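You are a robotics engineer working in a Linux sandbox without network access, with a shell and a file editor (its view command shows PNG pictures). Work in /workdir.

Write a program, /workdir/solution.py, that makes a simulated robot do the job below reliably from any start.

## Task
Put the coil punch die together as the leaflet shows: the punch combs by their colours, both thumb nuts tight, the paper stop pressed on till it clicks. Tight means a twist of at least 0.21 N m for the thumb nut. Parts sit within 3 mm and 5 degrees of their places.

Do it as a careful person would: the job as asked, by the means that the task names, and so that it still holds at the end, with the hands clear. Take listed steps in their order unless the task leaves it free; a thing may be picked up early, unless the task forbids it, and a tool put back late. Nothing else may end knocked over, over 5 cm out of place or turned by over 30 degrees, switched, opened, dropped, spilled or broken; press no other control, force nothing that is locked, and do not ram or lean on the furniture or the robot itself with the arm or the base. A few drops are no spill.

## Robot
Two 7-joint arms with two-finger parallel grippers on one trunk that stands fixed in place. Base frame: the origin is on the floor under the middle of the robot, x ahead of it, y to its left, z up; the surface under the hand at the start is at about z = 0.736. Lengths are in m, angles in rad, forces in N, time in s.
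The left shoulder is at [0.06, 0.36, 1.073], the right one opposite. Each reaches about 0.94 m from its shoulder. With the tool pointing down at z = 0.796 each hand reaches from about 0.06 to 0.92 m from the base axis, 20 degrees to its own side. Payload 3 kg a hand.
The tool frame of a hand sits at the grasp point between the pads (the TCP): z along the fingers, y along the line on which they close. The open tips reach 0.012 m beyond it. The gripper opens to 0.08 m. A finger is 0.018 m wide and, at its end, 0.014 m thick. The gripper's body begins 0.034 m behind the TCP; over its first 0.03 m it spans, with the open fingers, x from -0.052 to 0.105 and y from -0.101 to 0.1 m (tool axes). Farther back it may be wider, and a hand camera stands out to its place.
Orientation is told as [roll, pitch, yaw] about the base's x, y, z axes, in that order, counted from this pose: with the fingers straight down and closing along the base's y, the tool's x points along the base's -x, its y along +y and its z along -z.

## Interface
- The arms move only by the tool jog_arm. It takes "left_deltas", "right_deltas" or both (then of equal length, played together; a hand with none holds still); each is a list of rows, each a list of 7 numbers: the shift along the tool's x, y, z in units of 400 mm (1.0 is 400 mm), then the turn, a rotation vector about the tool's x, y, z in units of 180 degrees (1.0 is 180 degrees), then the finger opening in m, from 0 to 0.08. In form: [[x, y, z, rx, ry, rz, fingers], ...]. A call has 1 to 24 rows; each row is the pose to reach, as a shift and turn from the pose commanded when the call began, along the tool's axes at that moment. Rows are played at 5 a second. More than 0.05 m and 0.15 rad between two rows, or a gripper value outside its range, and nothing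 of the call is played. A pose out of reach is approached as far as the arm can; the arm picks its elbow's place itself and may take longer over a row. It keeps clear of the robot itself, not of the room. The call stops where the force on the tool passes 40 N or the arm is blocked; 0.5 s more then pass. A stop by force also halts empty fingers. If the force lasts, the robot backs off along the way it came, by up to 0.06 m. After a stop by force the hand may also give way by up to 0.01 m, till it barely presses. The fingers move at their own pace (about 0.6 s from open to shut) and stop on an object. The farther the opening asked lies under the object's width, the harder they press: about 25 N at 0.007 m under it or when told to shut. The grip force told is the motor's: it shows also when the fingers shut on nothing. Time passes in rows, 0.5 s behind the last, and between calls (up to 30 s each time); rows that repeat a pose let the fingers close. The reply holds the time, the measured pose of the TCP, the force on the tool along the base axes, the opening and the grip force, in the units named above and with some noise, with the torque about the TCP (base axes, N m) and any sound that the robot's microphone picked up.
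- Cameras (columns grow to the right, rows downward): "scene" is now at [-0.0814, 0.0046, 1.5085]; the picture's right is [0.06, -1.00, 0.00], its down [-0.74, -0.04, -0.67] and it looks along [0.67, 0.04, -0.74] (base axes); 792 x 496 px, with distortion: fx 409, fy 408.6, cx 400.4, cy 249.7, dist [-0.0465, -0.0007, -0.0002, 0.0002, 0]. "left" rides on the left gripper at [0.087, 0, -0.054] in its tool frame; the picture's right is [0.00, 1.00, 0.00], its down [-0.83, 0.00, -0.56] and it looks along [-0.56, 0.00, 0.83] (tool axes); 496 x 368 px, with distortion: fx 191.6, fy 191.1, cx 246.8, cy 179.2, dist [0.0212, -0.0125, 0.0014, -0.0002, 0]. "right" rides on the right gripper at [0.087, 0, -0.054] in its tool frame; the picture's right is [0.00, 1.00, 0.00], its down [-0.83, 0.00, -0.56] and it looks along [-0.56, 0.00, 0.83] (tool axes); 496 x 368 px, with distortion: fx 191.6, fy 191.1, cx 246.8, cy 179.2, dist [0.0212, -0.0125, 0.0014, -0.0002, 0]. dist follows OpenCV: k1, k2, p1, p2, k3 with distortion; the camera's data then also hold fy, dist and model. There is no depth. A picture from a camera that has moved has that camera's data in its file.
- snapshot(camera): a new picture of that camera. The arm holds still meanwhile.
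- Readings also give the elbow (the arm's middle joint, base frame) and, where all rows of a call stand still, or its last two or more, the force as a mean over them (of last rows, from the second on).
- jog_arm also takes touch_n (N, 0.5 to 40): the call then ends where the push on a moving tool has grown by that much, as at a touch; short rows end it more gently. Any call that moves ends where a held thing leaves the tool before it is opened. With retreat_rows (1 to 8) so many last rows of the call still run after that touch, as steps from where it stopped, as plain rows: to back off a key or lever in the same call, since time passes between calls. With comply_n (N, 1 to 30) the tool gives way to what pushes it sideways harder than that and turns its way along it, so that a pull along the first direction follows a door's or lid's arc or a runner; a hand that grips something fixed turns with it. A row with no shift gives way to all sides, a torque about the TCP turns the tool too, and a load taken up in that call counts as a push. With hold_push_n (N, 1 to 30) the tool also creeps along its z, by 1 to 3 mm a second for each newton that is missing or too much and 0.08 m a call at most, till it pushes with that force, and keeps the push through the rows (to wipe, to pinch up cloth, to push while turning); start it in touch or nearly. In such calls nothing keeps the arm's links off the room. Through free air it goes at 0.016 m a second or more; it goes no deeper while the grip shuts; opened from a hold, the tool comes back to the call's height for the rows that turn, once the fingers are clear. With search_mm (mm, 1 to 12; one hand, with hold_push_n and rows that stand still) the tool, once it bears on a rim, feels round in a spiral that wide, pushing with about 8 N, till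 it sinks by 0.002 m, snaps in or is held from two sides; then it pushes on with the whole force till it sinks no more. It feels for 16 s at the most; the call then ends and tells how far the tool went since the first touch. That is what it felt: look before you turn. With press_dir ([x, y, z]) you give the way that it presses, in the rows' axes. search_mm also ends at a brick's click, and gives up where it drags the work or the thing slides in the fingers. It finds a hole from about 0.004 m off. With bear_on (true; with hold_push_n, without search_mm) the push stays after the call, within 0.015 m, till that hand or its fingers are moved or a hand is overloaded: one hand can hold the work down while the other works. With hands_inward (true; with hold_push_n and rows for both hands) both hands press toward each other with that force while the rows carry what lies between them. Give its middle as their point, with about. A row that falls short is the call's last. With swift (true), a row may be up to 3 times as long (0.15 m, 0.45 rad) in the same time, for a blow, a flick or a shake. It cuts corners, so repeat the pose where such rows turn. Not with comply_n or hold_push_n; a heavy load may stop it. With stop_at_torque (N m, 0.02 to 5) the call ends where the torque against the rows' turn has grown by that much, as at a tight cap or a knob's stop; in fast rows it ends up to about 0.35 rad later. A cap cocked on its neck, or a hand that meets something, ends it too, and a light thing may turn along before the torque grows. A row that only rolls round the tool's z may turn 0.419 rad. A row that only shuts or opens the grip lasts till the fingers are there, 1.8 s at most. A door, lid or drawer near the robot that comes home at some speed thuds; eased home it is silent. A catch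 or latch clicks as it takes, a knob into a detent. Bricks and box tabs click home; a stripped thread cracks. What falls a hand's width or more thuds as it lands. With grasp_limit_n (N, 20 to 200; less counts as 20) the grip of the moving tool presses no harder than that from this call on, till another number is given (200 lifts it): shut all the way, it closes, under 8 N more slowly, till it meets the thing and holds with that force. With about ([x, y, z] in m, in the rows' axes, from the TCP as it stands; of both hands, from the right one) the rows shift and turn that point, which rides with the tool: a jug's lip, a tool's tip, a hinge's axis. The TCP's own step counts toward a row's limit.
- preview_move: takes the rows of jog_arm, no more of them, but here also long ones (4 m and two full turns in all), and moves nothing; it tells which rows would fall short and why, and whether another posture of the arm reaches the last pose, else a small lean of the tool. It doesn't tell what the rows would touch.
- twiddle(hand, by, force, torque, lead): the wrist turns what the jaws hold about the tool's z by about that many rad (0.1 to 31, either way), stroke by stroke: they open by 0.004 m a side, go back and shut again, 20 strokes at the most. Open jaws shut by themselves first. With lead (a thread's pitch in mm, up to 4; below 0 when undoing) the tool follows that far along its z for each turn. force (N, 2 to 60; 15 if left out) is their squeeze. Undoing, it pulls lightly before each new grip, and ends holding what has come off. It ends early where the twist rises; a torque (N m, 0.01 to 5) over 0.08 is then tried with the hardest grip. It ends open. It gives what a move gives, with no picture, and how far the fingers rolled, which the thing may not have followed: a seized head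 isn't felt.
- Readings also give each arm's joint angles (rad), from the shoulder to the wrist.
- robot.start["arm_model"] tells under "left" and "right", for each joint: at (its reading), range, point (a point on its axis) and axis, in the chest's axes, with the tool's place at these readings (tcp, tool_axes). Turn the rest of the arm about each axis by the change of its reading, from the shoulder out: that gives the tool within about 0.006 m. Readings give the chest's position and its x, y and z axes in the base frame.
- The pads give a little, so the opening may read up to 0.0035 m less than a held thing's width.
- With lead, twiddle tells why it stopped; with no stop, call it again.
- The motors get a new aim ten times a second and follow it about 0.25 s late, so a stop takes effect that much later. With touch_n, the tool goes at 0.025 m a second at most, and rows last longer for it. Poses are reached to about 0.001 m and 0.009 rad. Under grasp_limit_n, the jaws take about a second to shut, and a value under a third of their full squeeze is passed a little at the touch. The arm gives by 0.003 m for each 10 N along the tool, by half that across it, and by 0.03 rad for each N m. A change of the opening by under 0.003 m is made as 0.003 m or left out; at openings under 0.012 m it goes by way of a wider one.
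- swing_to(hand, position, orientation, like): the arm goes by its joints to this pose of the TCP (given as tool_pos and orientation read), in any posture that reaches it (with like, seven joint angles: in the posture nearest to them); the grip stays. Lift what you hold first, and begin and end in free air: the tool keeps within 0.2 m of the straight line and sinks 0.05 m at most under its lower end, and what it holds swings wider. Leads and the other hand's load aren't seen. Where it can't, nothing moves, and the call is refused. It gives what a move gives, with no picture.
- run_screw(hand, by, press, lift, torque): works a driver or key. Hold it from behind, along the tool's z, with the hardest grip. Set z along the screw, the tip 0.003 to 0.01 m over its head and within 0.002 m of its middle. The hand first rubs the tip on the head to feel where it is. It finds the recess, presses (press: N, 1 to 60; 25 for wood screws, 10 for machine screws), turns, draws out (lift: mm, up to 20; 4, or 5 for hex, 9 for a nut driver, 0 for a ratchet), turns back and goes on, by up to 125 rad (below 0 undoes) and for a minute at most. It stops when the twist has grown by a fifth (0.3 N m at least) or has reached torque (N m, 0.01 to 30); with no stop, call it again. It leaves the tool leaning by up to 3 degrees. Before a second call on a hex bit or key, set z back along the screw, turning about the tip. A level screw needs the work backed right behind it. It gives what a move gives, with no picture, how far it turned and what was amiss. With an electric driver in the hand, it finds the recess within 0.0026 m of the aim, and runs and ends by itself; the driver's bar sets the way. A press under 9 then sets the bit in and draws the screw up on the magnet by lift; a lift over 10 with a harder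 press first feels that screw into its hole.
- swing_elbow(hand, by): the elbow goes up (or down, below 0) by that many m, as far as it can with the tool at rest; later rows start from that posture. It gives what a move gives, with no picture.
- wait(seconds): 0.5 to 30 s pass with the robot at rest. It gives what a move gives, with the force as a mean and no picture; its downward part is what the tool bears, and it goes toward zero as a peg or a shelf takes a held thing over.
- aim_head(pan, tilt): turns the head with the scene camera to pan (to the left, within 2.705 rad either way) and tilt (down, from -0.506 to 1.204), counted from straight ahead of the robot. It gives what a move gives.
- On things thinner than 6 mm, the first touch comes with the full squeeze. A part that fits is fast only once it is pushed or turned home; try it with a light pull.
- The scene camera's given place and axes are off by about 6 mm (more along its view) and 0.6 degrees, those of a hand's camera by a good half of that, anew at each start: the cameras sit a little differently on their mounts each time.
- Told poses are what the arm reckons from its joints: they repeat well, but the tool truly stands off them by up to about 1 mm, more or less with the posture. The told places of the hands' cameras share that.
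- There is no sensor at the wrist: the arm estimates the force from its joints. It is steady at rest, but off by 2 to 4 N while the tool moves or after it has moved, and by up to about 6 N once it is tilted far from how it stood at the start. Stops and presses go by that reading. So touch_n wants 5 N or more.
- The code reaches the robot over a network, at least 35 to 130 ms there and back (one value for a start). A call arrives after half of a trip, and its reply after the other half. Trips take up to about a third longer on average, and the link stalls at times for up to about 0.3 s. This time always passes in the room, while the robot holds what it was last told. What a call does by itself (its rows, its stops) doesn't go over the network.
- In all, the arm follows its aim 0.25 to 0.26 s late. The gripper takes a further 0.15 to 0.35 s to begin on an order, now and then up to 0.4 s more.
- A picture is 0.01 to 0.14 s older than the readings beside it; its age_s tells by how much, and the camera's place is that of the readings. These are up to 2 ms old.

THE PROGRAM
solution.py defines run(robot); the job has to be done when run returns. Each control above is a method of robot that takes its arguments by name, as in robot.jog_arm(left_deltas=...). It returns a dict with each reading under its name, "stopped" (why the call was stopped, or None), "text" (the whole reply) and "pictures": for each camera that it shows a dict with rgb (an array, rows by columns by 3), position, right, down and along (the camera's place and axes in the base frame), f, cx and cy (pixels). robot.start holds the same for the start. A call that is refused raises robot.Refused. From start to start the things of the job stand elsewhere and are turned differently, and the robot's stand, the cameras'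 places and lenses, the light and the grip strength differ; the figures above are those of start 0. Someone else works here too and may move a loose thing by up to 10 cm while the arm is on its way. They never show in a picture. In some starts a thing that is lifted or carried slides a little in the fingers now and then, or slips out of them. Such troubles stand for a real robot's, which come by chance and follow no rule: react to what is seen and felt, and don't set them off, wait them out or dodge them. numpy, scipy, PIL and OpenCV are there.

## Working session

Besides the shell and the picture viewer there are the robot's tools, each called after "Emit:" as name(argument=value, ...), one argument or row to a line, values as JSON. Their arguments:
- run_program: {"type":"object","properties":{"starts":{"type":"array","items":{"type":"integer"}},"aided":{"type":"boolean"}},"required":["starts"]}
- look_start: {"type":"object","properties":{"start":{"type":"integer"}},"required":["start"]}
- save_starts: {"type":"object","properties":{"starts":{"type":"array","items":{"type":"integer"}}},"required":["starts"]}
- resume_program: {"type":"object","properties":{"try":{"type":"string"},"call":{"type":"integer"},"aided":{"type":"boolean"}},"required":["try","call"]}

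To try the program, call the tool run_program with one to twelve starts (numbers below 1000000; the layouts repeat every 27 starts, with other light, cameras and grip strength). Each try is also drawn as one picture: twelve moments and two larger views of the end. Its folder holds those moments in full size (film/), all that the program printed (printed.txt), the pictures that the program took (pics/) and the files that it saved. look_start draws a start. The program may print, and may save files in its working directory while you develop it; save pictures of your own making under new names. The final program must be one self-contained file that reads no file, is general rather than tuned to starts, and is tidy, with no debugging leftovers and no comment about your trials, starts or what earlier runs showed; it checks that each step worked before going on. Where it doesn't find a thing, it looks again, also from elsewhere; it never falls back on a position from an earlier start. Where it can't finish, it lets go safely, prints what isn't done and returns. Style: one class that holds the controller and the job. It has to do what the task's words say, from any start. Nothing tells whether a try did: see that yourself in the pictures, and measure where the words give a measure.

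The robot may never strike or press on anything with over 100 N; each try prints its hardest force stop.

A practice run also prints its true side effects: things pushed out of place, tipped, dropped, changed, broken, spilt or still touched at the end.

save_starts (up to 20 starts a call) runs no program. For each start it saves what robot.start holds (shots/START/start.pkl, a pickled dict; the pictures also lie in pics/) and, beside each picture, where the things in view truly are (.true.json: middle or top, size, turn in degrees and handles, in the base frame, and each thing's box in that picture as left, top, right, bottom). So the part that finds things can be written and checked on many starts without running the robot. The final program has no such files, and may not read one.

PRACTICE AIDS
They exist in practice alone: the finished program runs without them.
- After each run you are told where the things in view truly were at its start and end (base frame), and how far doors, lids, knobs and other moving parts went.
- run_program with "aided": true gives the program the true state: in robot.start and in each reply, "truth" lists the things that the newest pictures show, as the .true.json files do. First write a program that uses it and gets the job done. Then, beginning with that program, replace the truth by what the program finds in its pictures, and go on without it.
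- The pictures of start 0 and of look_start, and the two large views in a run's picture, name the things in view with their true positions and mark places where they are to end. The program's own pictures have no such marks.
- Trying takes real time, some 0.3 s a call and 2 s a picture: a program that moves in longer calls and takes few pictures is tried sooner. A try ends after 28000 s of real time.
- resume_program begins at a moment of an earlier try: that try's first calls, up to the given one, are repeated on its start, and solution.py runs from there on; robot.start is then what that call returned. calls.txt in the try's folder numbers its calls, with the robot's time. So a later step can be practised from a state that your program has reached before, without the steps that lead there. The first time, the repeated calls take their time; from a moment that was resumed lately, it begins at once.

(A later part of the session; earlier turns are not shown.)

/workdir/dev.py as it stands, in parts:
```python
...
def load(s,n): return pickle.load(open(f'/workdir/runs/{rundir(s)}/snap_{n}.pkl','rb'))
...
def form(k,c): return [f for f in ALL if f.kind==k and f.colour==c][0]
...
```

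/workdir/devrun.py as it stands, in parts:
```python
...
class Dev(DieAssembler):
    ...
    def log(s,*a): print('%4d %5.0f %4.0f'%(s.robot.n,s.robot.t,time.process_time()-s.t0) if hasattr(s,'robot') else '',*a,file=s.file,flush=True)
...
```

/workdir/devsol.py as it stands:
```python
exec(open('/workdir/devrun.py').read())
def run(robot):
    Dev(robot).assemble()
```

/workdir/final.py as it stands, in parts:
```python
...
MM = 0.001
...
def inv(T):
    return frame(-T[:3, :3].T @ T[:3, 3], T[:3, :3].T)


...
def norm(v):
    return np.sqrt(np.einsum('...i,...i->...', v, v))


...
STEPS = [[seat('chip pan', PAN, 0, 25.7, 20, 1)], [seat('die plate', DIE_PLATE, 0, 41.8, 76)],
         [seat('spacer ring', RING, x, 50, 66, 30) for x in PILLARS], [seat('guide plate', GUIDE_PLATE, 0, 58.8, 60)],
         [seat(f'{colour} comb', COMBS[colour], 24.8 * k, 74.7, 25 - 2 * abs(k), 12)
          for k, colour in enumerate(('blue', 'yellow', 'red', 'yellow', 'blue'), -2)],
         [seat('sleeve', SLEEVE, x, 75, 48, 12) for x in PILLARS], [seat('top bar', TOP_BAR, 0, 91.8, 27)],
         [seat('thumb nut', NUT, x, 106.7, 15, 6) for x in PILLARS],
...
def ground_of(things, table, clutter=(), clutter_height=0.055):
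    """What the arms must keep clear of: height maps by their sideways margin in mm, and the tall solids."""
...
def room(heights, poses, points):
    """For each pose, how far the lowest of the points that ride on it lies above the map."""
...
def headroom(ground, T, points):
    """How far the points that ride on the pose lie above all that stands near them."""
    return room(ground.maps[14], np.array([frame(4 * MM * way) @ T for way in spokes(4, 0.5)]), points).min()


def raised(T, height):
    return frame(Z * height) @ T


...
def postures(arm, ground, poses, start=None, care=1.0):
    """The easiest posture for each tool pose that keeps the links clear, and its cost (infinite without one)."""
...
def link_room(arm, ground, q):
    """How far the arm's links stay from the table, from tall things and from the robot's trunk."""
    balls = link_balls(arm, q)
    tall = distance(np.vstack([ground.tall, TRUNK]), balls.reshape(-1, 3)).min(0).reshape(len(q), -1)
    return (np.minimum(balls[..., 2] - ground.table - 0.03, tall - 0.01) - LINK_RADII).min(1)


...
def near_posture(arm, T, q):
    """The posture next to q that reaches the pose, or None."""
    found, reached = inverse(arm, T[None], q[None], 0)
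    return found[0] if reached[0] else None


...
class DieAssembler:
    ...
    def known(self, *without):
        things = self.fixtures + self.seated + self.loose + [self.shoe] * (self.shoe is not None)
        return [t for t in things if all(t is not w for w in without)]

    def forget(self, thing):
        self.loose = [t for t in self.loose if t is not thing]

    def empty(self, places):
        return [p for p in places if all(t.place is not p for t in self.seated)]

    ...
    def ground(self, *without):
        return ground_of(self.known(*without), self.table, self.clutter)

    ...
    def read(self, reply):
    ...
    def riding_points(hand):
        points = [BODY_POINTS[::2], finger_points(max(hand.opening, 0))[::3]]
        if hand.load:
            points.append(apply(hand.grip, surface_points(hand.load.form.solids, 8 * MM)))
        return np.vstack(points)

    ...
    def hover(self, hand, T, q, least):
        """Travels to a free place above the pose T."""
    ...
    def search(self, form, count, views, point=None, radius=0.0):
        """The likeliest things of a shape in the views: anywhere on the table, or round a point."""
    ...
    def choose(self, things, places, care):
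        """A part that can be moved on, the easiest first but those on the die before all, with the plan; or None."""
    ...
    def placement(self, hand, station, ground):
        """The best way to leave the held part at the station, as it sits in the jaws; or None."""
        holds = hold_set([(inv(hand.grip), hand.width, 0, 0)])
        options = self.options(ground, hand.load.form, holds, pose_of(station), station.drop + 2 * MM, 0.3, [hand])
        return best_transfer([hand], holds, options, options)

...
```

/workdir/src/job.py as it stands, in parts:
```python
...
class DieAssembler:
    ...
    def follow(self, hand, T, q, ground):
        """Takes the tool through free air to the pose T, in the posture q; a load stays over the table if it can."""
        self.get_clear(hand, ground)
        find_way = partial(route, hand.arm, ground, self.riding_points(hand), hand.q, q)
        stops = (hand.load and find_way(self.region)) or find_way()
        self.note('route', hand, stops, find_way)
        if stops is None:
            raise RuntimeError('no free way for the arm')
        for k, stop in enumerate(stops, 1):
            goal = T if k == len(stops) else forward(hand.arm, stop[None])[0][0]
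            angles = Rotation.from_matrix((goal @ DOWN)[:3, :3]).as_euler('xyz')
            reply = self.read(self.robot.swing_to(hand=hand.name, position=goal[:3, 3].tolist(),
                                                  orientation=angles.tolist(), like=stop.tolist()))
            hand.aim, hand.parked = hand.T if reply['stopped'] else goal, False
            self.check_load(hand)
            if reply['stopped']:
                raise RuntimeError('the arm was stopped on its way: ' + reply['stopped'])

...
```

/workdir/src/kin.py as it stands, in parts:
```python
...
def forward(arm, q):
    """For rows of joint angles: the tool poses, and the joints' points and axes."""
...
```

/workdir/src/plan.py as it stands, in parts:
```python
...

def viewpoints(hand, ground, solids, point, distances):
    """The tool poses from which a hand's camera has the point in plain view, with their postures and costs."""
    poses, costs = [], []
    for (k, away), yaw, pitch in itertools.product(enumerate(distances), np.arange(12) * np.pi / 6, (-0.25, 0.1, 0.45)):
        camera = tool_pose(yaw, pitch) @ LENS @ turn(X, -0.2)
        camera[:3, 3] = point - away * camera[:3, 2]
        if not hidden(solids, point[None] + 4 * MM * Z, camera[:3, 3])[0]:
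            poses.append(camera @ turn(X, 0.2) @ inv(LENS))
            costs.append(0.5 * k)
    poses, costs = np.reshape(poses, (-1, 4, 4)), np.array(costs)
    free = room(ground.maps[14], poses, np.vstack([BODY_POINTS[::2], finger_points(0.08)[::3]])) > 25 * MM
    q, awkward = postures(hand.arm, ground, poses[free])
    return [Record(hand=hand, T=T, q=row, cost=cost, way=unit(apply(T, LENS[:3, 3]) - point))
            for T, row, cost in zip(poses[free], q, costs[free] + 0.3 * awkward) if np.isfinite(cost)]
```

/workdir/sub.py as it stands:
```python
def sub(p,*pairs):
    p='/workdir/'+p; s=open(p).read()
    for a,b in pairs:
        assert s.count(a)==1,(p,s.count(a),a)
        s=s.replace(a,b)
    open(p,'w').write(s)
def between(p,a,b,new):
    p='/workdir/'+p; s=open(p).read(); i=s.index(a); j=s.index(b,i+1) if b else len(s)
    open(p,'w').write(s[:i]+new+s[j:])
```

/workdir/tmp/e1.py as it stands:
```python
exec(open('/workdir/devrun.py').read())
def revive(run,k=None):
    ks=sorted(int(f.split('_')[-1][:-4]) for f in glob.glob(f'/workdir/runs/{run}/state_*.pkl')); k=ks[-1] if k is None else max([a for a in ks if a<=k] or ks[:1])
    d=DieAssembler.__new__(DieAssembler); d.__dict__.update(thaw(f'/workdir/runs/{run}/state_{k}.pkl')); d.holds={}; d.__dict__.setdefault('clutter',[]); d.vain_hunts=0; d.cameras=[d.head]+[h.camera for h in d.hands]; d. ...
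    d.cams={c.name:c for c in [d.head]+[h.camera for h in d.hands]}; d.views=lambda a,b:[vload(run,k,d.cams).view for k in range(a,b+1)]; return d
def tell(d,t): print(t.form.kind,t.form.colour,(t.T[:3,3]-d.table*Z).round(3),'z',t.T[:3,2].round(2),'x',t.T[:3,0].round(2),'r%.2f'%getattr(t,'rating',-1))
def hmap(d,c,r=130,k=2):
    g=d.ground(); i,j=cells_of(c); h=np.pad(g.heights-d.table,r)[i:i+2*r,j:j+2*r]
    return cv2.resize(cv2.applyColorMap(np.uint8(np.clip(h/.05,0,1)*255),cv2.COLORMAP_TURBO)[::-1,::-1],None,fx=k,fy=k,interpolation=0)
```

```bash
cd /workdir && cat > tmp/r1.py <<'E'
# collects loaded-route problems from saved states -> tmp/routes_K.pkl
exec(open('/workdir/tmp/e1.py').read())
import sys,pickle,re
class Got(Exception): pass
out=[]
for run in sys.argv[2:]:
    L=open(f'/workdir/runs/{run}/log.txt').read().split('\n')
    for l in L:
        if ' PLAN ' not in l or re.search('PLAN (plate|pan)',l): continue
        k=int(l.split()[0]); d=revive(run,k)
        if any(h.load for h in d.hands): continue
        places=next(d.empty(s) for s in STEPS if d.empty(s)); things=[t for t in d.loose if any(p.form is t.form for p in places)]
        c=d.choose(things,places,1.0) or d.choose(things,places,.2)
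        if not c: continue
        thing,plan=c; hand=plan.hand; d.forget(thing); hand.load,hand.grip,hand.width,hand.opening=thing,inv(plan.hold),plan.width,plan.width
        g=d.ground(); pts=d.riding_points(hand); T=raised(plan.take,.03); gap=headroom(g,T,pts)
        if gap<.013: T=raised(T,.018-gap)
        q0=near_posture(hand.arm,T,plan.take_posture)
        way=d.placement(hand,plan.station,g)
        if q0 is None or way is None: continue
        def travel(hand,T,q,ground): out.append(dict(run=run,k=k,kind=thing.form.kind,seat=bool(plan.station.place),arm=hand.arm,things=[(t.form.solids,t.T) for t in d.known()],table=d.table,clutter=d.clutter,pts=pts,q0=q0,q1=q,region=d.region))
        d.travel=travel
        try: d.hover(hand,way.leave,way.leave_posture,plan.station.entry-way.drop+.02)
        except RuntimeError: pass
pickle.dump(out,open(f'/workdir/tmp/routes_{sys.argv[1]}.pkl','wb')); print(len(out))
E
export OMP_NUM_THREADS=1; nproc; R=($(ls runs | grep -E '^03[01]_')); for k in 0 1 2 3; do timeout 560 python tmp/r1.py $k ${R[@]:$((k*3)):3} & done; wait
```

```text
1
42
46
48
```

```bash
cd /workdir && cat > tmp/r2.py <<'E'
exec(open('/workdir/tmp/e1.py').read())
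import sys,pickle,time
if len(sys.argv)>2: exec(open(sys.argv[2]).read())
PB=[p for f in sorted(glob.glob('/workdir/tmp/routes_*.pkl')) for p in pickle.load(open(f,'rb'))]
rows=[];tt=0
for p in PB:
    g=ground_of([Record(form=Record(solids=s),T=T) for s,T in p['things']],p['table'],p['clutter']); t0=time.time()
    fw=partial(route,p['arm'],g,p['pts'],p['q0'],p['q1'])
    stops=eval(sys.argv[1]); tt+=time.time()-t0
    if stops is None: print('none',p['run'],p['k']); continue
    Q=np.vstack([np.linspace(a,b,20) for a,b in zip([p['q0']]+stops,stops)]); F=forward(p['arm'],Q)[0]; P=F[:,:3,3]
    s=np.r_[0,np.cumsum(norm(np.diff(P,axis=0)))]; h=P[:,2]-p['table']
    u=np.linspace(0,s[-1],50); H=np.interp(u,s,h); e=np.interp(np.linspace(0,min(.15,s[-1]),20),s,h)
    rows.append((p['kind'],p['seat'],len(stops),h[0],h[-1],h.max(),H.mean(),(H>.115).mean(),(e>.115).mean(),s[-1],np.abs(np.diff(Q,axis=0)).max(1).sum(),room(g.maps[14],F[8:-8],p['pts']).min(initial=1)))
print('kind seat n | legs h0 h1 top mean high early len joints gap',tt/len(PB))
for k in sorted({r[:2] for r in rows}):
    A=np.array([r[2:] for r in rows if r[:2]==k]); print(k,len(A),A.mean(0).round(3))
print('all',np.array([r[2:] for r in rows]).mean(0).round(3),'max legs',max(r[2] for r in rows))
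E
export OMP_NUM_THREADS=1; python tmp/r2.py "fw(p['region']) or fw()"; sed -n '/^def forward/,/^def link_balls/p' src/kin.py
```

```text
kind seat n | legs h0 h1 top mean high early len joints gap 0.06834388831082512
('comb', False) 12 [3.333 0.068 0.043 0.122 0.1   0.332 0.262 0.477 1.518 0.023]
('comb', True) 49 [3.184 0.071 0.14  0.179 0.131 0.667 0.324 0.359 1.54  0.024]
('nut', False) 2 [3.5   0.076 0.038 0.137 0.093 0.31  0.45  0.294 1.758 0.022]
('nut', True) 22 [2.409 0.054 0.147 0.167 0.113 0.465 0.064 0.372 1.033 0.026]
('ring', True) 19 [2.632 0.06  0.146 0.176 0.125 0.611 0.276 0.313 1.018 0.029]
('sleeve', True) 19 [2.    0.05  0.15  0.165 0.113 0.477 0.147 0.315 0.895 0.034]
('stop', False) 4 [2.75  0.049 0.042 0.082 0.062 0.    0.    0.282 0.981 0.025]
('stop', True) 9 [3.556 0.053 0.153 0.19  0.127 0.591 0.106 0.446 1.953 0.025]
all [2.846 0.062 0.131 0.167 0.119 0.54  0.223 0.361 1.307 0.026] max legs 6
def forward(arm, q):
    """For rows of joint angles: the tool poses, and the joints' points and axes."""
    T = np.tile(np.eye(4), (len(q), 1, 1))
    points, axes = np.empty((2, len(q), 7, 3))
    for j in range(7):
        points[:, j], axes[:, j] = T[:, :3, :3] @ arm.points[j] + T[:, :3, 3], T[:, :3, :3] @ arm.axes[j]
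        angle = (q[:, j] - arm.at[j])[:, None, None]
        T[:, :3, :3] = T[:, :3, :3] @ (np.eye(3) + np.sin(angle) * arm.cross[j]
                                       + (1 - np.cos(angle)) * (arm.cross[j] @ arm.cross[j]))
        T[:, :3, 3] = points[:, j] - T[:, :3, :3] @ arm.points[j]
    return T @ arm.tool, points, axes


ARM_SPAN = 0.714
EASY_JOINTS = np.array([0.0, 0.3, 0.0, 1.8, 0.0, 0.9, -0.8])
JOINT_UNEASE = np.array([0.25, 0.1, 0.7, 0.0, 0.25, 0.1, 0.08])


def inverse(arm, goals, q, easing=0.5, rounds=36):
    """Joint angles that reach the goal poses, found from the rows q, and whether they do."""
    q = np.array(q, float)
    low, high = arm.low, arm.high
    for k in range(rounds):
        T, points, axes = forward(arm, q)
        miss = np.c_[goals[:, :3, 3] - T[:, :3, 3], 0.3 * rotvec(goals[:, :3, :3] @ T[:, :3, :3].transpose(0, 2, 1))]
        if k == rounds - 1 or (k > 2 and not easing and np.abs(miss).max() < 1e-4):
            break
        J = np.concatenate([np.cross(axes, T[:, None, :3, 3] - points), 0.3 * axes], -1)
        wish = easing * (k < rounds - 8) * JOINT_UNEASE * (EASY_JOINTS - q)
        J *= np.where((q <= low) | (q >= high), 0.15, 1.0)[..., None] if k % 3 else 1.0
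        rest = miss - (wish[:, None] @ J)[:, 0]
        step = wish + (J @ np.linalg.solve(J.transpose(0, 2, 1) @ J + 1e-4 * np.eye(6), rest[..., None]))[..., 0]
        q = np.clip(q + step * np.minimum(1, 0.5 / (np.abs(step).max(1, keepdims=True) + 1e-9)), low, high)
    return q, norm(miss) < 0.7 * MM


def unease(arm, q):
    """How awkward postures are: far from an easy one, or near the joints' ends, above all with the arm stretched."""
    tight = np.maximum(0.3 - np.minimum(q - arm.low, arm.high - q), 0)
    return (q - EASY_JOINTS) ** 2 @ JOINT_UNEASE + tight ** 2 @ [8, 8, 8, 25, 8, 8, 8]


LINK_RADII = np.array([0.085] * 3 + [0.08] + [0.07] * 4 + [0.065, 0.06, 0.055])


def link_balls(arm, q):
```

```bash
cd /workdir && python - <<'E'
import glob,re
for f in sorted(glob.glob('runs/0[23]*/log.txt')):
    L=open(f).read().split('\n')
    for i,l in enumerate(L):
        if 'REFUSED' in l and 'no way' in l: print(f.split('/')[1],'|',' '.join(L[i-1].split())[:70],'|',l.split()[0],'|',' '.join(L[i+1].split()[3:])[:30])
E
grep -n -B3 -A1 -i "refus\|no way" runs/037_start290/calls.txt | cut -c1-330 | head -12; sed -n '/^def make_arm/,/^def forward/p' src/kin.py | head -20
```

```text
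031_start153 | 404 622 93 route n6 in 0.10(0.10,0.31) top 0.21 | 409 | SETBACK it found no way there;
033_start205 | 769 1199 172 found plate gold v164-167 | 784 | found plate gold v168-171
def make_arm(model, chest):
    """One arm's joint axes and tool pose in the base frame, at the model's readings."""
    axes = unit(np.array(model['axis']) @ chest[:3, :3].T)
    points = apply(chest, model['point'])
    cross = np.array([np.cross(np.eye(3), a) for a in axes])
    tool = chest @ frame(model['tcp'], rotation(np.array(model['tool_axes']).T))
    low, high = np.array(model['range']).T + [[0.15, 0.1, 0.15, 0.58, 0.15, 0.12, 0.15], [-0.12] * 7]
    return Record(at=np.array(model['at']), axes=axes, points=points, cross=cross, tool=tool, low=low, high=high)


def forward(arm, q):
```

```bash
cd /workdir && sed -n 400,403p runs/037_start290/calls.txt | cut -c1-260; ./lg 031_start153 | awk '$1>=388 && $1<=416' | cut -c1-120; sed -n 405,412p runs/031_start153/calls.txt | cut -c1-300; grep -c "no way" runs/032*/printed.txt | tr '\n' ' '
```

```text
400 616.4 s wait
401 616.5 s snapshot
402 618.4 s swing_to
403 619.8 s swing_to
 394 610 92 pick v78 [-1.2 -1.5 -0.8] [2.7 -1.1 -0.2] 0.57 127.50
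 397 616 92 down [-0.3 -0.7 2.5] F1 w48.0 STOP
 403 621 92 load v80 [0.3 -0. -0.2] [0. 1.3 0.] r0.44 0.03 0.05 0.44 0.54
 404 622 93 route n6 in 0.10(0.10,0.31) top 0.21 
 409 628 93 REFUSED swing_to it found no way there; nothing moved
 409 628 93 SETBACK it found no way there; nothing moved
 409 628 93 route n3 in 0.08(0.29,0.08) top 0.18 
 413 638 93 down [0.1 -0.3 20.6] F1 w23.2 STOP
405 623.9 s swing_to
406 625.4 s swing_to
407 627.1 s swing_to
408 628.3 s swing_to
409 630.2 s swing_to
410 631.9 s swing_to
411 633.5 s swing_to
412 637.7 s jog_arm
runs/032_start172/printed.txt:0 runs/032_start173/printed.txt:0 runs/032_start174/printed.txt:0 runs/032_start175/printed.txt:0 runs/032_start176/printed.txt:0 runs/032_start177/printed.txt:0 runs/032_start178/printed.txt:0 runs/032_start182/printed.txt:1 
```

```bash
cd /workdir && cat > tmp/low.py <<'E'
def kept_low(arm, ground, points, start, stops):
    """The same way in shorter steps, each let down as far as it stays clear, so that a load cannot fall far."""
    def is_clear(*postures):
        q = np.vstack([np.linspace(a, b, 20) for a, b in zip(postures, postures[1:])])[3:-3]
        return room(ground.maps[14], forward(arm, q)[0], points).min() > 15 * MM and link_room(arm, ground, q).min() > 0

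    path = [start]
    for stop in stops:
        ends = forward(arm, np.array([path[-1], stop]))[0][:, :2, 3]
        path += list(np.linspace(path[-1], stop, int(norm(ends[1] - ends[0]) / 0.08) + 2)[1:])
    for step, k in itertools.product((0.03, 0.03, 0.03, 0.02, 0.02, 0.01, 0.01), range(1, len(path) - 1)):
        T = raised(forward(arm, path[k][None])[0][0], -step)
        lower = near_posture(arm, T, path[k]) if T[2, 3] > ground.table + 0.06 else None
        if lower is not None and is_clear(path[k - 1], lower, path[k + 1]):
            path[k] = lower
    return path[1:]
E
export OMP_NUM_THREADS=1; python tmp/r2.py "kept_low(p['arm'],g,p['pts'],p['q0'],fw(p['region']) or fw())" tmp/low.py
```

```text
kind seat n | legs h0 h1 top mean high early len joints gap 0.147524530396742
('comb', False) 12 [7.    0.068 0.043 0.11  0.08  0.143 0.071 0.424 1.393 0.015]
('comb', True) 49 [5.796 0.071 0.14  0.163 0.115 0.476 0.124 0.339 1.489 0.014]
('nut', False) 2 [4.5   0.076 0.038 0.112 0.079 0.24  0.45  0.251 1.663 0.02 ]
('nut', True) 22 [5.682 0.054 0.147 0.153 0.099 0.374 0.016 0.359 0.999 0.012]
('ring', True) 19 [4.684 0.06  0.146 0.16  0.112 0.507 0.2   0.291 0.972 0.015]
('sleeve', True) 19 [4.474 0.05  0.15  0.159 0.102 0.396 0.134 0.316 0.887 0.012]
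('stop', False) 4 [4.75  0.049 0.042 0.069 0.058 0.    0.    0.265 0.954 0.022]
('stop', True) 9 [7.333 0.053 0.153 0.164 0.106 0.418 0.044 0.425 1.906 0.015]
all [5.596 0.062 0.131 0.152 0.104 0.402 0.11  0.342 1.259 0.014] max legs 11
```

```bash
cd /workdir && cat >> tmp/r2.py <<'E'
print(np.percentile([r[5] for r in rows],[10,50,75,90,97,100]).round(3)); 
for r in sorted(rows,key=lambda r:-r[8])[:12]: print(r[0],r[1],np.array(r[2:]).round(2))
E
export OMP_NUM_THREADS=1; python tmp/r2.py "kept_low(p['arm'],g,p['pts'],p['q0'],fw(p['region']) or fw())" tmp/low.py | tail -13
```

```text
[0.133 0.153 0.171 0.183 0.19  0.198]
nut False [6.   0.11 0.04 0.16 0.11 0.48 0.9  0.39 1.93 0.02]
comb True [5.   0.11 0.14 0.16 0.14 0.94 0.85 0.29 1.37 0.02]
ring True [6.   0.09 0.15 0.16 0.14 0.88 0.75 0.33 1.32 0.01]
comb True [4.   0.07 0.15 0.16 0.14 0.86 0.7  0.3  1.83 0.02]
sleeve True [5.   0.05 0.15 0.15 0.13 0.8  0.55 0.34 1.29 0.01]
comb False [8.   0.06 0.03 0.14 0.1  0.4  0.55 0.46 0.83 0.01]
sleeve True [7.   0.05 0.15 0.2  0.12 0.5  0.55 0.65 1.42 0.01]
sleeve True [3.   0.06 0.15 0.18 0.13 0.64 0.55 0.18 2.15 0.02]
ring True [3.   0.06 0.15 0.15 0.12 0.62 0.55 0.18 0.53 0.02]
comb True [4.   0.06 0.15 0.17 0.13 0.66 0.55 0.2  1.76 0.02]
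comb True [2.   0.09 0.14 0.14 0.12 0.54 0.5  0.17 0.25 0.03]
ring True [3.   0.06 0.15 0.18 0.13 0.6  0.5  0.2  1.24 0.02]
```

```bash
cd /workdir && cp -r src old/src_037 && cat > tmp/ed.py <<'E'
import sys; sys.path.insert(0,'/workdir')
from sub import *
sub('src/plan.py',("def viewpoints(",open('/workdir/tmp/low.py').read()+"\n\ndef viewpoints("))
sub('src/job.py',("""            raise RuntimeError('no free way for the arm')
""","""            raise RuntimeError('no free way for the arm')
        if hand.load and hand.load.form.radius < 0.05:
            stops = kept_low(hand.arm, ground, self.riding_points(hand), hand.q, stops)
"""))
E
python tmp/ed.py; python build.py; cp devsol.py solution.py
```

```text
2349 lines; long: []
unknown attrs set()
unused []
```

Emit:
run_program(
  starts=[299,303,305,308,317,319,322,323],
  aided=true,
)

```text
start 299: the program ran to its end; ended at 2512 s after 1344 calls; force stops 0; side effects: none; picture: runs/038_start299/film.png
truly, at the start (base frame, m): die shoe middle [0.74, 0.168, 0.794], turned -124.0 degrees; chip pan middle [0.576, 0.197, 0.746], turned 109.0 degrees; die plate middle [0.618, 0.435, 0.764], turned -83.0 degrees; guide plate middle [0.696, 0.449, 0.765], turned -81.0 degrees; top bar middle [0.777, 0.454, 0.765], turned -83.0 degrees; punch comb middle [0.861, 0.009, 0.755], turned -38.0 degrees; punch comb middle [0.803, -0.077, 0.755], turned 28.0 degrees; punch comb middle [0.821, -0.196, 0.755], turned -177.0 degrees; punch comb middle [0.693, -0.071, 0.755], turned 93.0 degrees; punch comb middle [0.87, -0.078, 0.755], turned 117.0 degrees; spacer ring middle [0.748, -0.022, 0.76], turned -83.0 degrees; pillar sleeve middle [0.687, 0.033, 0.748], turned 12.0 degrees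; spacer ring middle [0.75, -0.131, 0.75], turned -77.0 degrees; pillar sleeve middle [0.572, 0.057, 0.748], turned 163.0 degrees; thumb nut middle [0.684, -0.172, 0.756], turned -120.0 degrees; thumb nut middle [0.744, -0.229, 0.756], turned 166.0 degrees
truly, at the end (base frame, m): die shoe middle [0.74, 0.168, 0.794], turned -124.0 degrees; chip pan middle [0.75, 0.161, 0.762], turned 56.0 degrees; die plate middle [0.749, 0.161, 0.778], turned -124.0 degrees; guide plate middle [0.75, 0.161, 0.795], turned -124.0 degrees; top bar middle [0.75, 0.161, 0.828], turned -124.0 degrees; punch comb middle [0.736, 0.14, 0.8], turned 56.0 degrees; punch comb middle [0.749, 0.161, 0.799], turned 56.0 degrees; punch comb middle [0.763, 0.181, 0.8], turned 56.0 degrees; punch comb middle [0.777, 0.202, 0.801], turned -124.0 degrees; pillar sleeve middle [0.797, 0.232, 0.812], turned 71.0 degrees; pillar sleeve middle [0.703, 0.091, 0.812], turned 172.0 degrees; thumb nut middle [0.702, 0.091, 0.843], turned -141.0 degrees; thumb nut middle [0.797, 0.232, 0.843], turned -162.0 degrees; paper stop middle [0.754, 0.245, 0.773], turned 116.0 degrees; binding disc middle [0.613, 0.733, 0.763], turned -83.0 degrees; binding disc middle [0.607, 0.778, 0.763], turned -83.0 degrees
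Setback with the comb: the part is not where it was
Setback with the comb: the fingers met something
The thumb nut stood a twist of 0.57 N m.
The thumb nut stood a twist of 0.57 N m.
The die is put together.

start 303: the program ran to its end; ended at 2211 s after 1282 calls; force stops 0; side effects: none; picture: runs/038_start303/film.png
truly, at the start (base frame, m): die shoe middle [0.779, -0.048, 0.805], turned -9.0 degrees; chip pan middle [0.588, 0.077, 0.758], turned 104.0 degrees; die plate middle [0.706, 0.26, 0.776], turned -95.0 degrees; guide plate middle [0.818, 0.254, 0.777], turned -96.0 degrees; top bar middle [0.933, 0.313, 0.76], turned -88.0 degrees; punch comb middle [0.868, -0.183, 0.769], turned 135.0 degrees; punch comb middle [0.833, -0.322, 0.767], turned 177.0 degrees; punch comb middle [0.833, -0.389, 0.767], turned -67.0 degrees; punch comb middle [0.875, -0.374, 0.77], turned 51.0 degrees; punch comb middle [0.758, -0.288, 0.767], turned 73.0 degrees; spacer ring middle [0.736, -0.214, 0.772], turned -95.0 degrees; pillar sleeve middle [0.659, -0.455, 0.76], turned -6.0 degrees; spacer ring middle [0.7, -0.319, 0.762], turned -78.0 degrees; pillar sleeve middle [0.635, -0.207, 0.769], turned 27.0 degrees; thumb nut middle [0.682, -0.252, 0.768], turned -96.0 degrees; thumb nut middle [0.753, -0.396, 0.768], turned -137.0 degrees
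truly, at the end (base frame, m): die shoe middle [0.685, -0.05, 0.805], turned 7.0 degrees; die plate middle [0.684, -0.037, 0.79], turned -173.0 degrees; guide plate middle [0.684, -0.038, 0.807], turned 7.0 degrees; top bar middle [0.684, -0.038, 0.84], turned 6.0 degrees; pillar sleeve middle [0.599, -0.047, 0.823], turned 81.0 degrees; thumb nut middle [0.599, -0.047, 0.855], turned -83.0 degrees; thumb nut middle [0.768, -0.028, 0.855], turned -21.0 degrees; paper stop middle [0.616, -0.089, 0.785], turned 140.0 degrees
Setback with the plate: the part has slipped out of the jaws
Setback with the ring: the part has slipped out of the jaws
The thumb nut stood a twist of 0.37 N m.
The thumb nut stood a twist of 0.34 N m.
The die is put together.

start 305: the program ran to its end; ended at 1987 s after 1061 calls; force stops 0; side effects: none; picture: runs/038_start305/film.png
truly, at the start (base frame, m): die shoe middle [0.71, 0.085, 0.791], turned 129.0 degrees; chip pan middle [0.519, 0.066, 0.743], turned 79.0 degrees; die plate middle [0.611, 0.338, 0.761], turned -95.0 degrees; guide plate middle [0.691, 0.332, 0.762], turned -95.0 degrees; top bar middle [0.842, 0.348, 0.748], turned 27.0 degrees; punch comb middle [0.681, -0.095, 0.755], turned -168.0 degrees; punch comb middle [0.721, -0.237, 0.771], turned -95.0 degrees; punch comb middle [0.68, -0.288, 0.752], turned -105.0 degrees; punch comb middle [0.76, -0.295, 0.752], turned -38.0 degrees; punch comb middle [0.771, -0.226, 0.745], turned 63.0 degrees; spacer ring middle [0.69, -0.139, 0.747], turned -90.0 degrees; pillar sleeve middle [0.464, -0.139, 0.745], turned -123.0 degrees; spacer ring middle [0.643, -0.175, 0.747], turned -96.0 degrees; pillar sleeve middle [0.844, -0.262,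 0.745], turned 94.0 degrees; thumb nut middle [0.586, -0.179, 0.753], turned 144.0 degrees; thumb nut middle [0.61, -0.279, 0.753], turned -86.0 degrees
truly, at the end (base frame, m): die shoe middle [0.692, 0.084, 0.791], turned 121.0 degrees; chip pan middle [0.682, 0.078, 0.759], turned 121.0 degrees; die plate middle [0.681, 0.079, 0.775], turned -59.0 degrees; guide plate middle [0.682, 0.078, 0.792], turned -59.0 degrees; top bar middle [0.682, 0.078, 0.825], turned -59.0 degrees; punch comb middle [0.707, 0.036, 0.798], turned -59.0 degrees; punch comb middle [0.694, 0.057, 0.797], turned -59.0 degrees; punch comb middle [0.682, 0.079, 0.796], turned 121.0 degrees; punch comb middle [0.669, 0.1, 0.797], turned 121.0 degrees; punch comb middle [0.656, 0.121, 0.798], turned -59.0 degrees; pillar sleeve middle [0.639, 0.151, 0.809], turned -103.0 degrees; pillar sleeve middle [0.726, 0.005, 0.809], turned 127.0 degrees; thumb nut middle [0.638, 0.151, 0.84], turned 156.0 degrees; thumb nut middle [0.725, 0.005, 0.84], turned -75.0 degrees; paper stop middle [0.756, 0.038, 0.77], turned 14.0 degrees
Setback with the sleeve: the part is not where it was
The thumb nut stood a twist of 0.53 N m.
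The thumb nut stood a twist of 0.51 N m.
The die is put together.

start 308: the program ran to its end; ended at 1827 s after 916 calls; force stops 0; side effects: none; picture: runs/038_start308/film.png
truly, at the start (base frame, m): die shoe middle [0.658, 0.111, 0.787], turned -86.0 degrees; chip pan middle [0.516, 0.169, 0.74], turned 80.0 degrees; die plate middle [0.5, 0.401, 0.758], turned -85.0 degrees; guide plate middle [0.579, 0.408, 0.759], turned -85.0 degrees; top bar middle [0.652, 0.419, 0.759], turned -81.0 degrees; punch comb middle [0.751, 0.031, 0.751], turned -148.0 degrees; punch comb middle [0.784, -0.136, 0.752], turned 140.0 degrees; punch comb middle [0.671, -0.222, 0.749], turned 72.0 degrees; punch comb middle [0.689, -0.165, 0.767], turned 144.0 degrees; punch comb middle [0.795, -0.088, 0.751], turned -5.0 degrees; spacer ring middle [0.532, -0.07, 0.751], turned -84.0 degrees; pillar sleeve middle [0.826, -0.205, 0.741], turned -175.0 degrees; spacer ring middle [0.673, -0.067, 0.744], turned -68.0 degrees; pillar sleeve middle [0.414, 0.095, 0.741], turned -20.0 degrees; thumb nut middle [0.67, -0.118, 0.75], turned -90.0 degrees; thumb nut middle [0.567, -0.147, 0.75], turned -68.0 degrees
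truly, at the end (base frame, m): die shoe middle [0.657, 0.111, 0.787], turned -86.0 degrees; chip pan middle [0.67, 0.111, 0.756], turned 94.0 degrees; die plate middle [0.669, 0.111, 0.772], turned -86.0 degrees; guide plate middle [0.669, 0.112, 0.789], turned -87.0 degrees; top bar middle [0.669, 0.112, 0.822], turned -87.0 degrees; punch comb middle [0.666, 0.161, 0.794], turned 94.0 degrees; punch comb middle [0.671, 0.087, 0.793], turned 94.0 degrees; punch comb middle [0.669, 0.111, 0.792], turned 93.0 degrees; punch comb middle [0.668, 0.136, 0.793], turned 94.0 degrees; punch comb middle [0.672, 0.062, 0.794], turned 94.0 degrees; pillar sleeve middle [0.674, 0.027, 0.805], turned -140.0 degrees; pillar sleeve middle [0.664, 0.197, 0.805], turned -8.0 degrees; thumb nut middle [0.664, 0.196, 0.837], turned -5.0 degrees; thumb nut middle [0.674, 0.027, 0.837], turned -111.0 degrees; paper stop middle [0.622, 0.181, 0.767], turned -146.0 degrees; binding disc middle [0.503, 0.698, 0.757], turned -85.0 degrees
The thumb nut stood a twist of 0.35 N m.
The thumb nut stood a twist of 0.30 N m.
The die is put together.

start 317: the program ran to its end; ended at 1995 s after 1012 calls; force stops 0; side effects: none; picture: runs/038_start317/film.png
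truly, at the start (base frame, m): die shoe middle [0.693, 0.272, 0.806], turned -2.0 degrees; chip pan middle [0.598, 0.06, 0.758], turned 12.0 degrees; die plate middle [0.657, 0.487, 0.776], turned -88.0 degrees; guide plate middle [0.726, 0.46, 0.777], turned -90.0 degrees; top bar middle [0.806, 0.461, 0.777], turned -90.0 degrees; punch comb middle [0.796, 0.022, 0.767], turned -88.0 degrees; punch comb middle [0.895, -0.131, 0.771], turned -32.0 degrees; punch comb middle [0.804, -0.239, 0.772], turned -18.0 degrees; punch comb middle [0.872, -0.214, 0.771], turned 41.0 degrees; punch comb middle [0.765, -0.042, 0.767], turned 110.0 degrees; spacer ring middle [0.642, -0.028, 0.762], turned -115.0 degrees; pillar sleeve middle [0.601, 0.137, 0.76], turned -33.0 degrees; spacer ring middle [0.707, -0.045, 0.762], turned -94.0 degrees; pillar sleeve middle [0.738, 0.087, 0.76], turned 60.0 degrees; thumb nut middle [0.718, -0.184, 0.768], turned 84.0 degrees; thumb nut middle [0.724, -0.258, 0.764], turned 1.0 degrees
truly, at the end (base frame, m): die shoe middle [0.692, 0.272, 0.806], turned -2.0 degrees; die plate middle [0.693, 0.284, 0.79], turned -2.0 degrees; guide plate middle [0.693, 0.284, 0.807], turned -2.0 degrees; top bar middle [0.693, 0.284, 0.84], turned -2.0 degrees; spacer ring middle [0.608, 0.286, 0.798], turned -102.0 degrees; pillar sleeve middle [0.607, 0.286, 0.824], turned 6.0 degrees; thumb nut middle [0.778, 0.282, 0.855], turned 122.0 degrees; thumb nut middle [0.608, 0.286, 0.855], turned 168.0 degrees; paper stop middle [0.619, 0.243, 0.785], turned -75.0 degrees
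The thumb nut stood a twist of 0.26 N m.
The thumb nut stood a twist of 0.34 N m.
The die is put together.

start 319: the program ran to its end; ended at 1628 s after 905 calls; force stops 0; side effects: none; picture: runs/038_start319/film.png
truly, at the start (base frame, m): die shoe middle [0.735, 0.156, 0.797], turned -86.0 degrees; chip pan middle [0.553, 0.117, 0.749], turned -97.0 degrees; die plate middle [0.573, 0.435, 0.767], turned -83.0 degrees; guide plate middle [0.483, 0.473, 0.746], turned 78.0 degrees; top bar middle [0.792, 0.481, 0.755], turned 16.0 degrees; punch comb middle [0.727, -0.008, 0.758], turned -41.0 degrees; punch comb middle [0.76, -0.123, 0.777], turned -87.0 degrees; punch comb middle [0.846, -0.269, 0.763], turned 59.0 degrees; punch comb middle [0.816, -0.191, 0.762], turned -68.0 degrees; punch comb middle [0.795, -0.081, 0.758], turned -69.0 degrees; spacer ring middle [0.675, -0.031, 0.763], turned -87.0 degrees; pillar sleeve middle [0.836, 0.114, 0.751], turned 13.0 degrees; spacer ring middle [0.636, -0.134, 0.753], turned -97.0 degrees; pillar sleeve middle [0.51, 0.227, 0.751], turned -154.0 degrees; thumb nut middle [0.616, -0.077, 0.759], turned -99.0 degrees; thumb nut middle [0.618, -0.211, 0.759], turned -54.0 degrees
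truly, at the end (base frame, m): die shoe middle [0.735, 0.156, 0.797], turned -86.0 degrees; chip pan middle [0.747, 0.157, 0.765], turned -86.0 degrees; die plate middle [0.747, 0.157, 0.781], turned -86.0 degrees; guide plate middle [0.747, 0.156, 0.798], turned 94.0 degrees; top bar middle [0.747, 0.157, 0.831], turned -86.0 degrees; punch comb middle [0.743, 0.206, 0.804], turned 94.0 degrees; punch comb middle [0.75, 0.107, 0.804], turned 93.0 degrees; spacer ring middle [0.741, 0.241, 0.789], turned -73.0 degrees; pillar sleeve middle [0.741, 0.242, 0.815], turned -147.0 degrees; thumb nut middle [0.741, 0.241, 0.846], turned -90.0 degrees; thumb nut middle [0.752, 0.072, 0.846], turned -91.0 degrees; paper stop middle [0.699, 0.226, 0.776], turned -167.0 degrees; binding disc middle [0.588, 0.73, 0.767], turned -87.0 degrees; binding disc middle [0.586, 0.776, 0.767], turned -87.0 degrees
The thumb nut stood a twist of 0.35 N m.
The thumb nut stood a twist of 0.30 N m.
The die is put together.

start 322: the program ran to its end; ended at 1737 s after 874 calls; force stops 0; side effects: none; picture: runs/038_start322/film.png
truly, at the start (base frame, m): die shoe middle [0.775, 0.124, 0.805], turned 88.0 degrees; chip pan middle [0.565, 0.12, 0.758], turned 131.0 degrees; die plate middle [0.682, 0.406, 0.776], turned -95.0 degrees; guide plate middle [0.741, 0.398, 0.777], turned -95.0 degrees; top bar middle [0.82, 0.391, 0.777], turned -95.0 degrees; punch comb middle [0.778, -0.029, 0.769], turned 143.0 degrees; punch comb middle [0.797, -0.158, 0.767], turned 27.0 degrees; punch comb middle [0.784, -0.232, 0.781], turned -82.0 degrees; punch comb middle [0.838, -0.219, 0.77], turned 120.0 degrees; punch comb middle [0.732, -0.138, 0.767],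 turned -70.0 degrees; spacer ring middle [0.644, -0.089, 0.762], turned -76.0 degrees; pillar sleeve middle [0.851, -0.032, 0.759], turned 87.0 degrees; spacer ring middle [0.642, -0.146, 0.762], turned -85.0 degrees; pillar sleeve middle [0.548, -0.296, 0.763], turned -118.0 degrees; thumb nut middle [0.711, -0.228, 0.768], turned -105.0 degrees; thumb nut middle [0.656, -0.239, 0.768], turned 161.0 degrees
truly, at the end (base frame, m): die shoe middle [0.743, 0.117, 0.805], turned 71.0 degrees; chip pan middle [0.732, 0.121, 0.774], turned 71.0 degrees; die plate middle [0.732, 0.121, 0.79], turned -109.0 degrees; guide plate middle [0.732, 0.122, 0.806], turned -109.0 degrees; top bar middle [0.732, 0.122, 0.839], turned -109.0 degrees; punch comb middle [0.716, 0.075, 0.812], turned 71.0 degrees; punch comb middle [0.741, 0.145, 0.811], turned 71.0 degrees; punch comb middle [0.732, 0.121, 0.81], turned -109.0 degrees; punch comb middle [0.724, 0.098, 0.811], turned -109.0 degrees; punch comb middle [0.749, 0.168, 0.812], turned 71.0 degrees; pillar sleeve middle [0.76, 0.202, 0.823], turned 130.0 degrees; pillar sleeve middle [0.704, 0.04, 0.823], turned -94.0 degrees; thumb nut middle [0.704, 0.041, 0.854], turned -117.0 degrees; thumb nut middle [0.76, 0.202, 0.854], turned 155.0 degrees; paper stop middle [0.749, 0.039, 0.785], turned 8.0 degrees
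The thumb nut stood a twist of 0.57 N m.
The thumb nut stood a twist of 0.56 N m.
The die is put together.

start 323: the program ran to its end; ended at 1899 s after 979 calls; force stops 1, the hardest at 40 N; side effects: none; picture: runs/038_start323/film.png
truly, at the start (base frame, m): die shoe middle [0.644, -0.005, 0.799], turned -157.0 degrees; chip pan middle [0.477, 0.164, 0.752], turned 136.0 degrees; die plate middle [0.54, 0.323, 0.77], turned -87.0 degrees; guide plate middle [0.608, 0.319, 0.771], turned -91.0 degrees; top bar middle [0.726, 0.412, 0.759], turned 112.0 degrees; punch comb middle [0.757, -0.152, 0.763], turned -17.0 degrees; punch comb middle [0.768, -0.25, 0.764], turned 84.0 degrees; punch comb middle [0.73, -0.325, 0.765], turned -103.0 degrees; punch comb middle [0.716, -0.271, 0.76], turned 148.0 degrees; punch comb middle [0.679, -0.175, 0.78], turned 22.0 degrees; spacer ring middle [0.532, -0.172, 0.756], turned -96.0 degrees; pillar sleeve middle [0.764, -0.205, 0.753], turned 41.0 degrees; spacer ring middle [0.511, -0.219, 0.763], turned -72.0 degrees; pillar sleeve middle [0.479, -0.057, 0.753], turned 172.0 degrees; thumb nut middle [0.549, -0.305, 0.762], turned 81.0 degrees; thumb nut middle [0.645, -0.29, 0.762], turned 152.0 degrees
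truly, at the end (base frame, m): die shoe middle [0.643, -0.005, 0.799], turned -157.0 degrees; chip pan middle [0.649, -0.015, 0.768], turned 23.0 degrees; die plate middle [0.648, -0.016, 0.784], turned -157.0 degrees; guide plate middle [0.648, -0.016, 0.801], turned -157.0 degrees; top bar middle [0.648, -0.016, 0.834], turned 23.0 degrees; pillar sleeve middle [0.57, -0.05, 0.817], turned -12.0 degrees; thumb nut middle [0.57, -0.049, 0.849], turned 73.0 degrees; thumb nut middle [0.726, 0.018, 0.849], turned -136.0 degrees; paper stop middle [0.698, 0.052, 0.779], turned 128.0 degrees; binding disc middle [0.564, 0.616, 0.769], turned -91.0 degrees; binding disc middle [0.565, 0.662, 0.769], turned -91.0 degrees; binding disc middle [0.566, 0.708, 0.769], turned -91.0 degrees; binding disc middle [0.567, 0.754, 0.769], turned -91.0 degrees; binding disc middle [0.644, 0.637, 0.769], turned -91.0 degrees; binding disc middle [0.645, 0.683, 0.769], turned -91.0 degrees
Setback with the comb: the part has slipped out of the jaws
Setback with the comb: the jaws did not close on the part
The thumb nut stood a twist of 0.21 N m.
Setback with the nut: the thumb nut is not home yet
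The thumb nut stood a twist of 0.26 N m.
The thumb nut stood a twist of 0.39 N m.
The die is put together.
```

```bash
cd /workdir; ./lg 038_start323 | grep -nE "PLAN nut|twiddle|twist|seat v" | tail -22 | cut -c1-260; ls runs/038_start323/state_* | sed 's/.*state_//' | sort -n | tail -14 | tr '\n' ' '; ./lg 038_start322 | grep -E "PLAN nut|twiddle|twist" | cut -c1-260; ls runs/038_start322/state_* | sed 's/.*state_//' | sort -n | tail -10 | tr '\n' ' '; grep -n "twist" -B1 -A3 devrun.py | cut -c1-220; python -c "
import json;d=json.load(open('/workdir/shots/0/pics/000_scene.true.json'));print([t for t in (d if isinstance(d,list) else d.get('things',d)) if 'nut' in str(t)][0])"
```

```text
148: 574 893 150 seat v102 [-0. -0.1 -0.2] [0.3 -0.6 -0.6] r0.60
158: 605 939 157 seat v107 [0.1 0.1 -0.3] [0.3 0. -0.] r0.49
168: 637 984 161 seat v112 [-0.1 -0.3 -0.] [0.2 0.4 -0.] r0.57
180: 669 1034 163 seat v117 [0.1 -1. 0.7] [-0.1 0.4 -0.1] r0.78
181: 670 1036 168 PLAN nut steel right > seat c0.7/0.7 w28 lean -0>-0 drop 0
192: 707 1140 169 <twiddle> stops so far: 1, the hardest at 40 N / fingers rolled: 14.992 / strokes: 6
193: 709 1200 169 <twiddle> stops so far: 1, the hardest at 40 N / fingers rolled: 14.992 / strokes: 6
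194: 711 1241 169 <twiddle> stops so far: 1, the hardest at 40 N / fingers rolled: 10.001 / strokes: 5
195: 713 1293 169 <twiddle> stops so far: 1, the hardest at 40 N / fingers rolled: 10.001 / strokes: 5
196: 715 1362 169 <twiddle> stops so far: 1, the hardest at 40 N / fingers rolled: 9.774 / strokes: 8
197: 753 1397 169 twist 0.20833333333333331
198: 757 1401 169 seat v122 [0.1 -0.3 0.3] [-0. 0.2 0.] r0.63
203: 781 1498 173 <twiddle> stops so far: 1, the hardest at 40 N / fingers rolled: 5.393 / strokes: 9
204: 783 1511 173 <twiddle> stops so far: 1, the hardest at 40 N / fingers rolled: 0.035 / strokes: 2 / stopped: the twist at the wrist rose to the torque asked for
205: 821 1540 173 twist 0.25666666666666665
206: 824 1544 175 PLAN nut steel right > seat c0.8/0.8 w28 lean 1>-0 drop 0
218: 863 1652 176 <twiddle> stops so far: 1, the hardest at 40 N / fingers rolled: 14.992 / strokes: 6
219: 865 1713 177 <twiddle> stops so far: 1, the hardest at 40 N / fingers rolled: 14.992 / strokes: 6
220: 867 1761 177 <twiddle> stops so far: 1, the hardest at 40 N / fingers rolled: 8.029 / strokes: 5 / stopped: the twist at the wrist rose to the torque asked for
221: 905 1790 177 twist 0.3933333333333333
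222: 909 1795 177 seat v130 [-0.2 -0.3 1.2] [0.7 0.4 -0.] r0.75
239: 975 1890 180 seat v139 [0.5 -0.1 -0.3] [0.2 0.7 -0.] r0.55
603.pkl 606.pkl 635.pkl 638.pkl 667.pkl 670.pkl 701.pkl 758.pkl 775.pkl 824.pkl 852.pkl 910.pkl 927.pkl 957.pkl  625 1020 177 PLAN nut steel right > seat c0.7/0.7 w28 lean -0>0 drop 0
 664 1140 178 <twiddle> fingers rolled: 14.992 / strokes: 6
 666 1206 178 <twiddle> fingers rolled: 14.992 / strokes: 6
 668 1276 178 <twiddle> fingers rolled: 8.849 / strokes: 8 / stopped: the twist at the wrist rose to the torque asked for
 706 1307 178 twist 0.5683333333333334
 711 1312 181 PLAN nut steel left > seat c0.9/0.9 w28 lean -20>-20 drop 0
 750 1418 182 <twiddle> fingers rolled: 14.992 / strokes: 6
 752 1484 182 <twiddle> fingers rolled: 14.992 / strokes: 6
 754 1549 182 <twiddle> fingers rolled: 10.001 / strokes: 7
 756 1587 182 <twiddle> fingers rolled: 1.745 / strokes: 5 / stopped: the twist at the wrist rose to the torque asked for
 794 1618 182 twist 0.565
581.pkl 599.pkl 622.pkl 625.pkl 654.pkl 711.pkl 743.pkl 799.pkl 814.pkl 842.pkl {'name': 'thumb nut', 'centre': [0.561, -0.259, 0.755], 'size': [0.03, 0.03, 0.018], 'yaw': -78.0, 'tilt': 0, 'foot_top_z': [0.746, 0.764], 'box': [515, 258, 528, 270]}
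```

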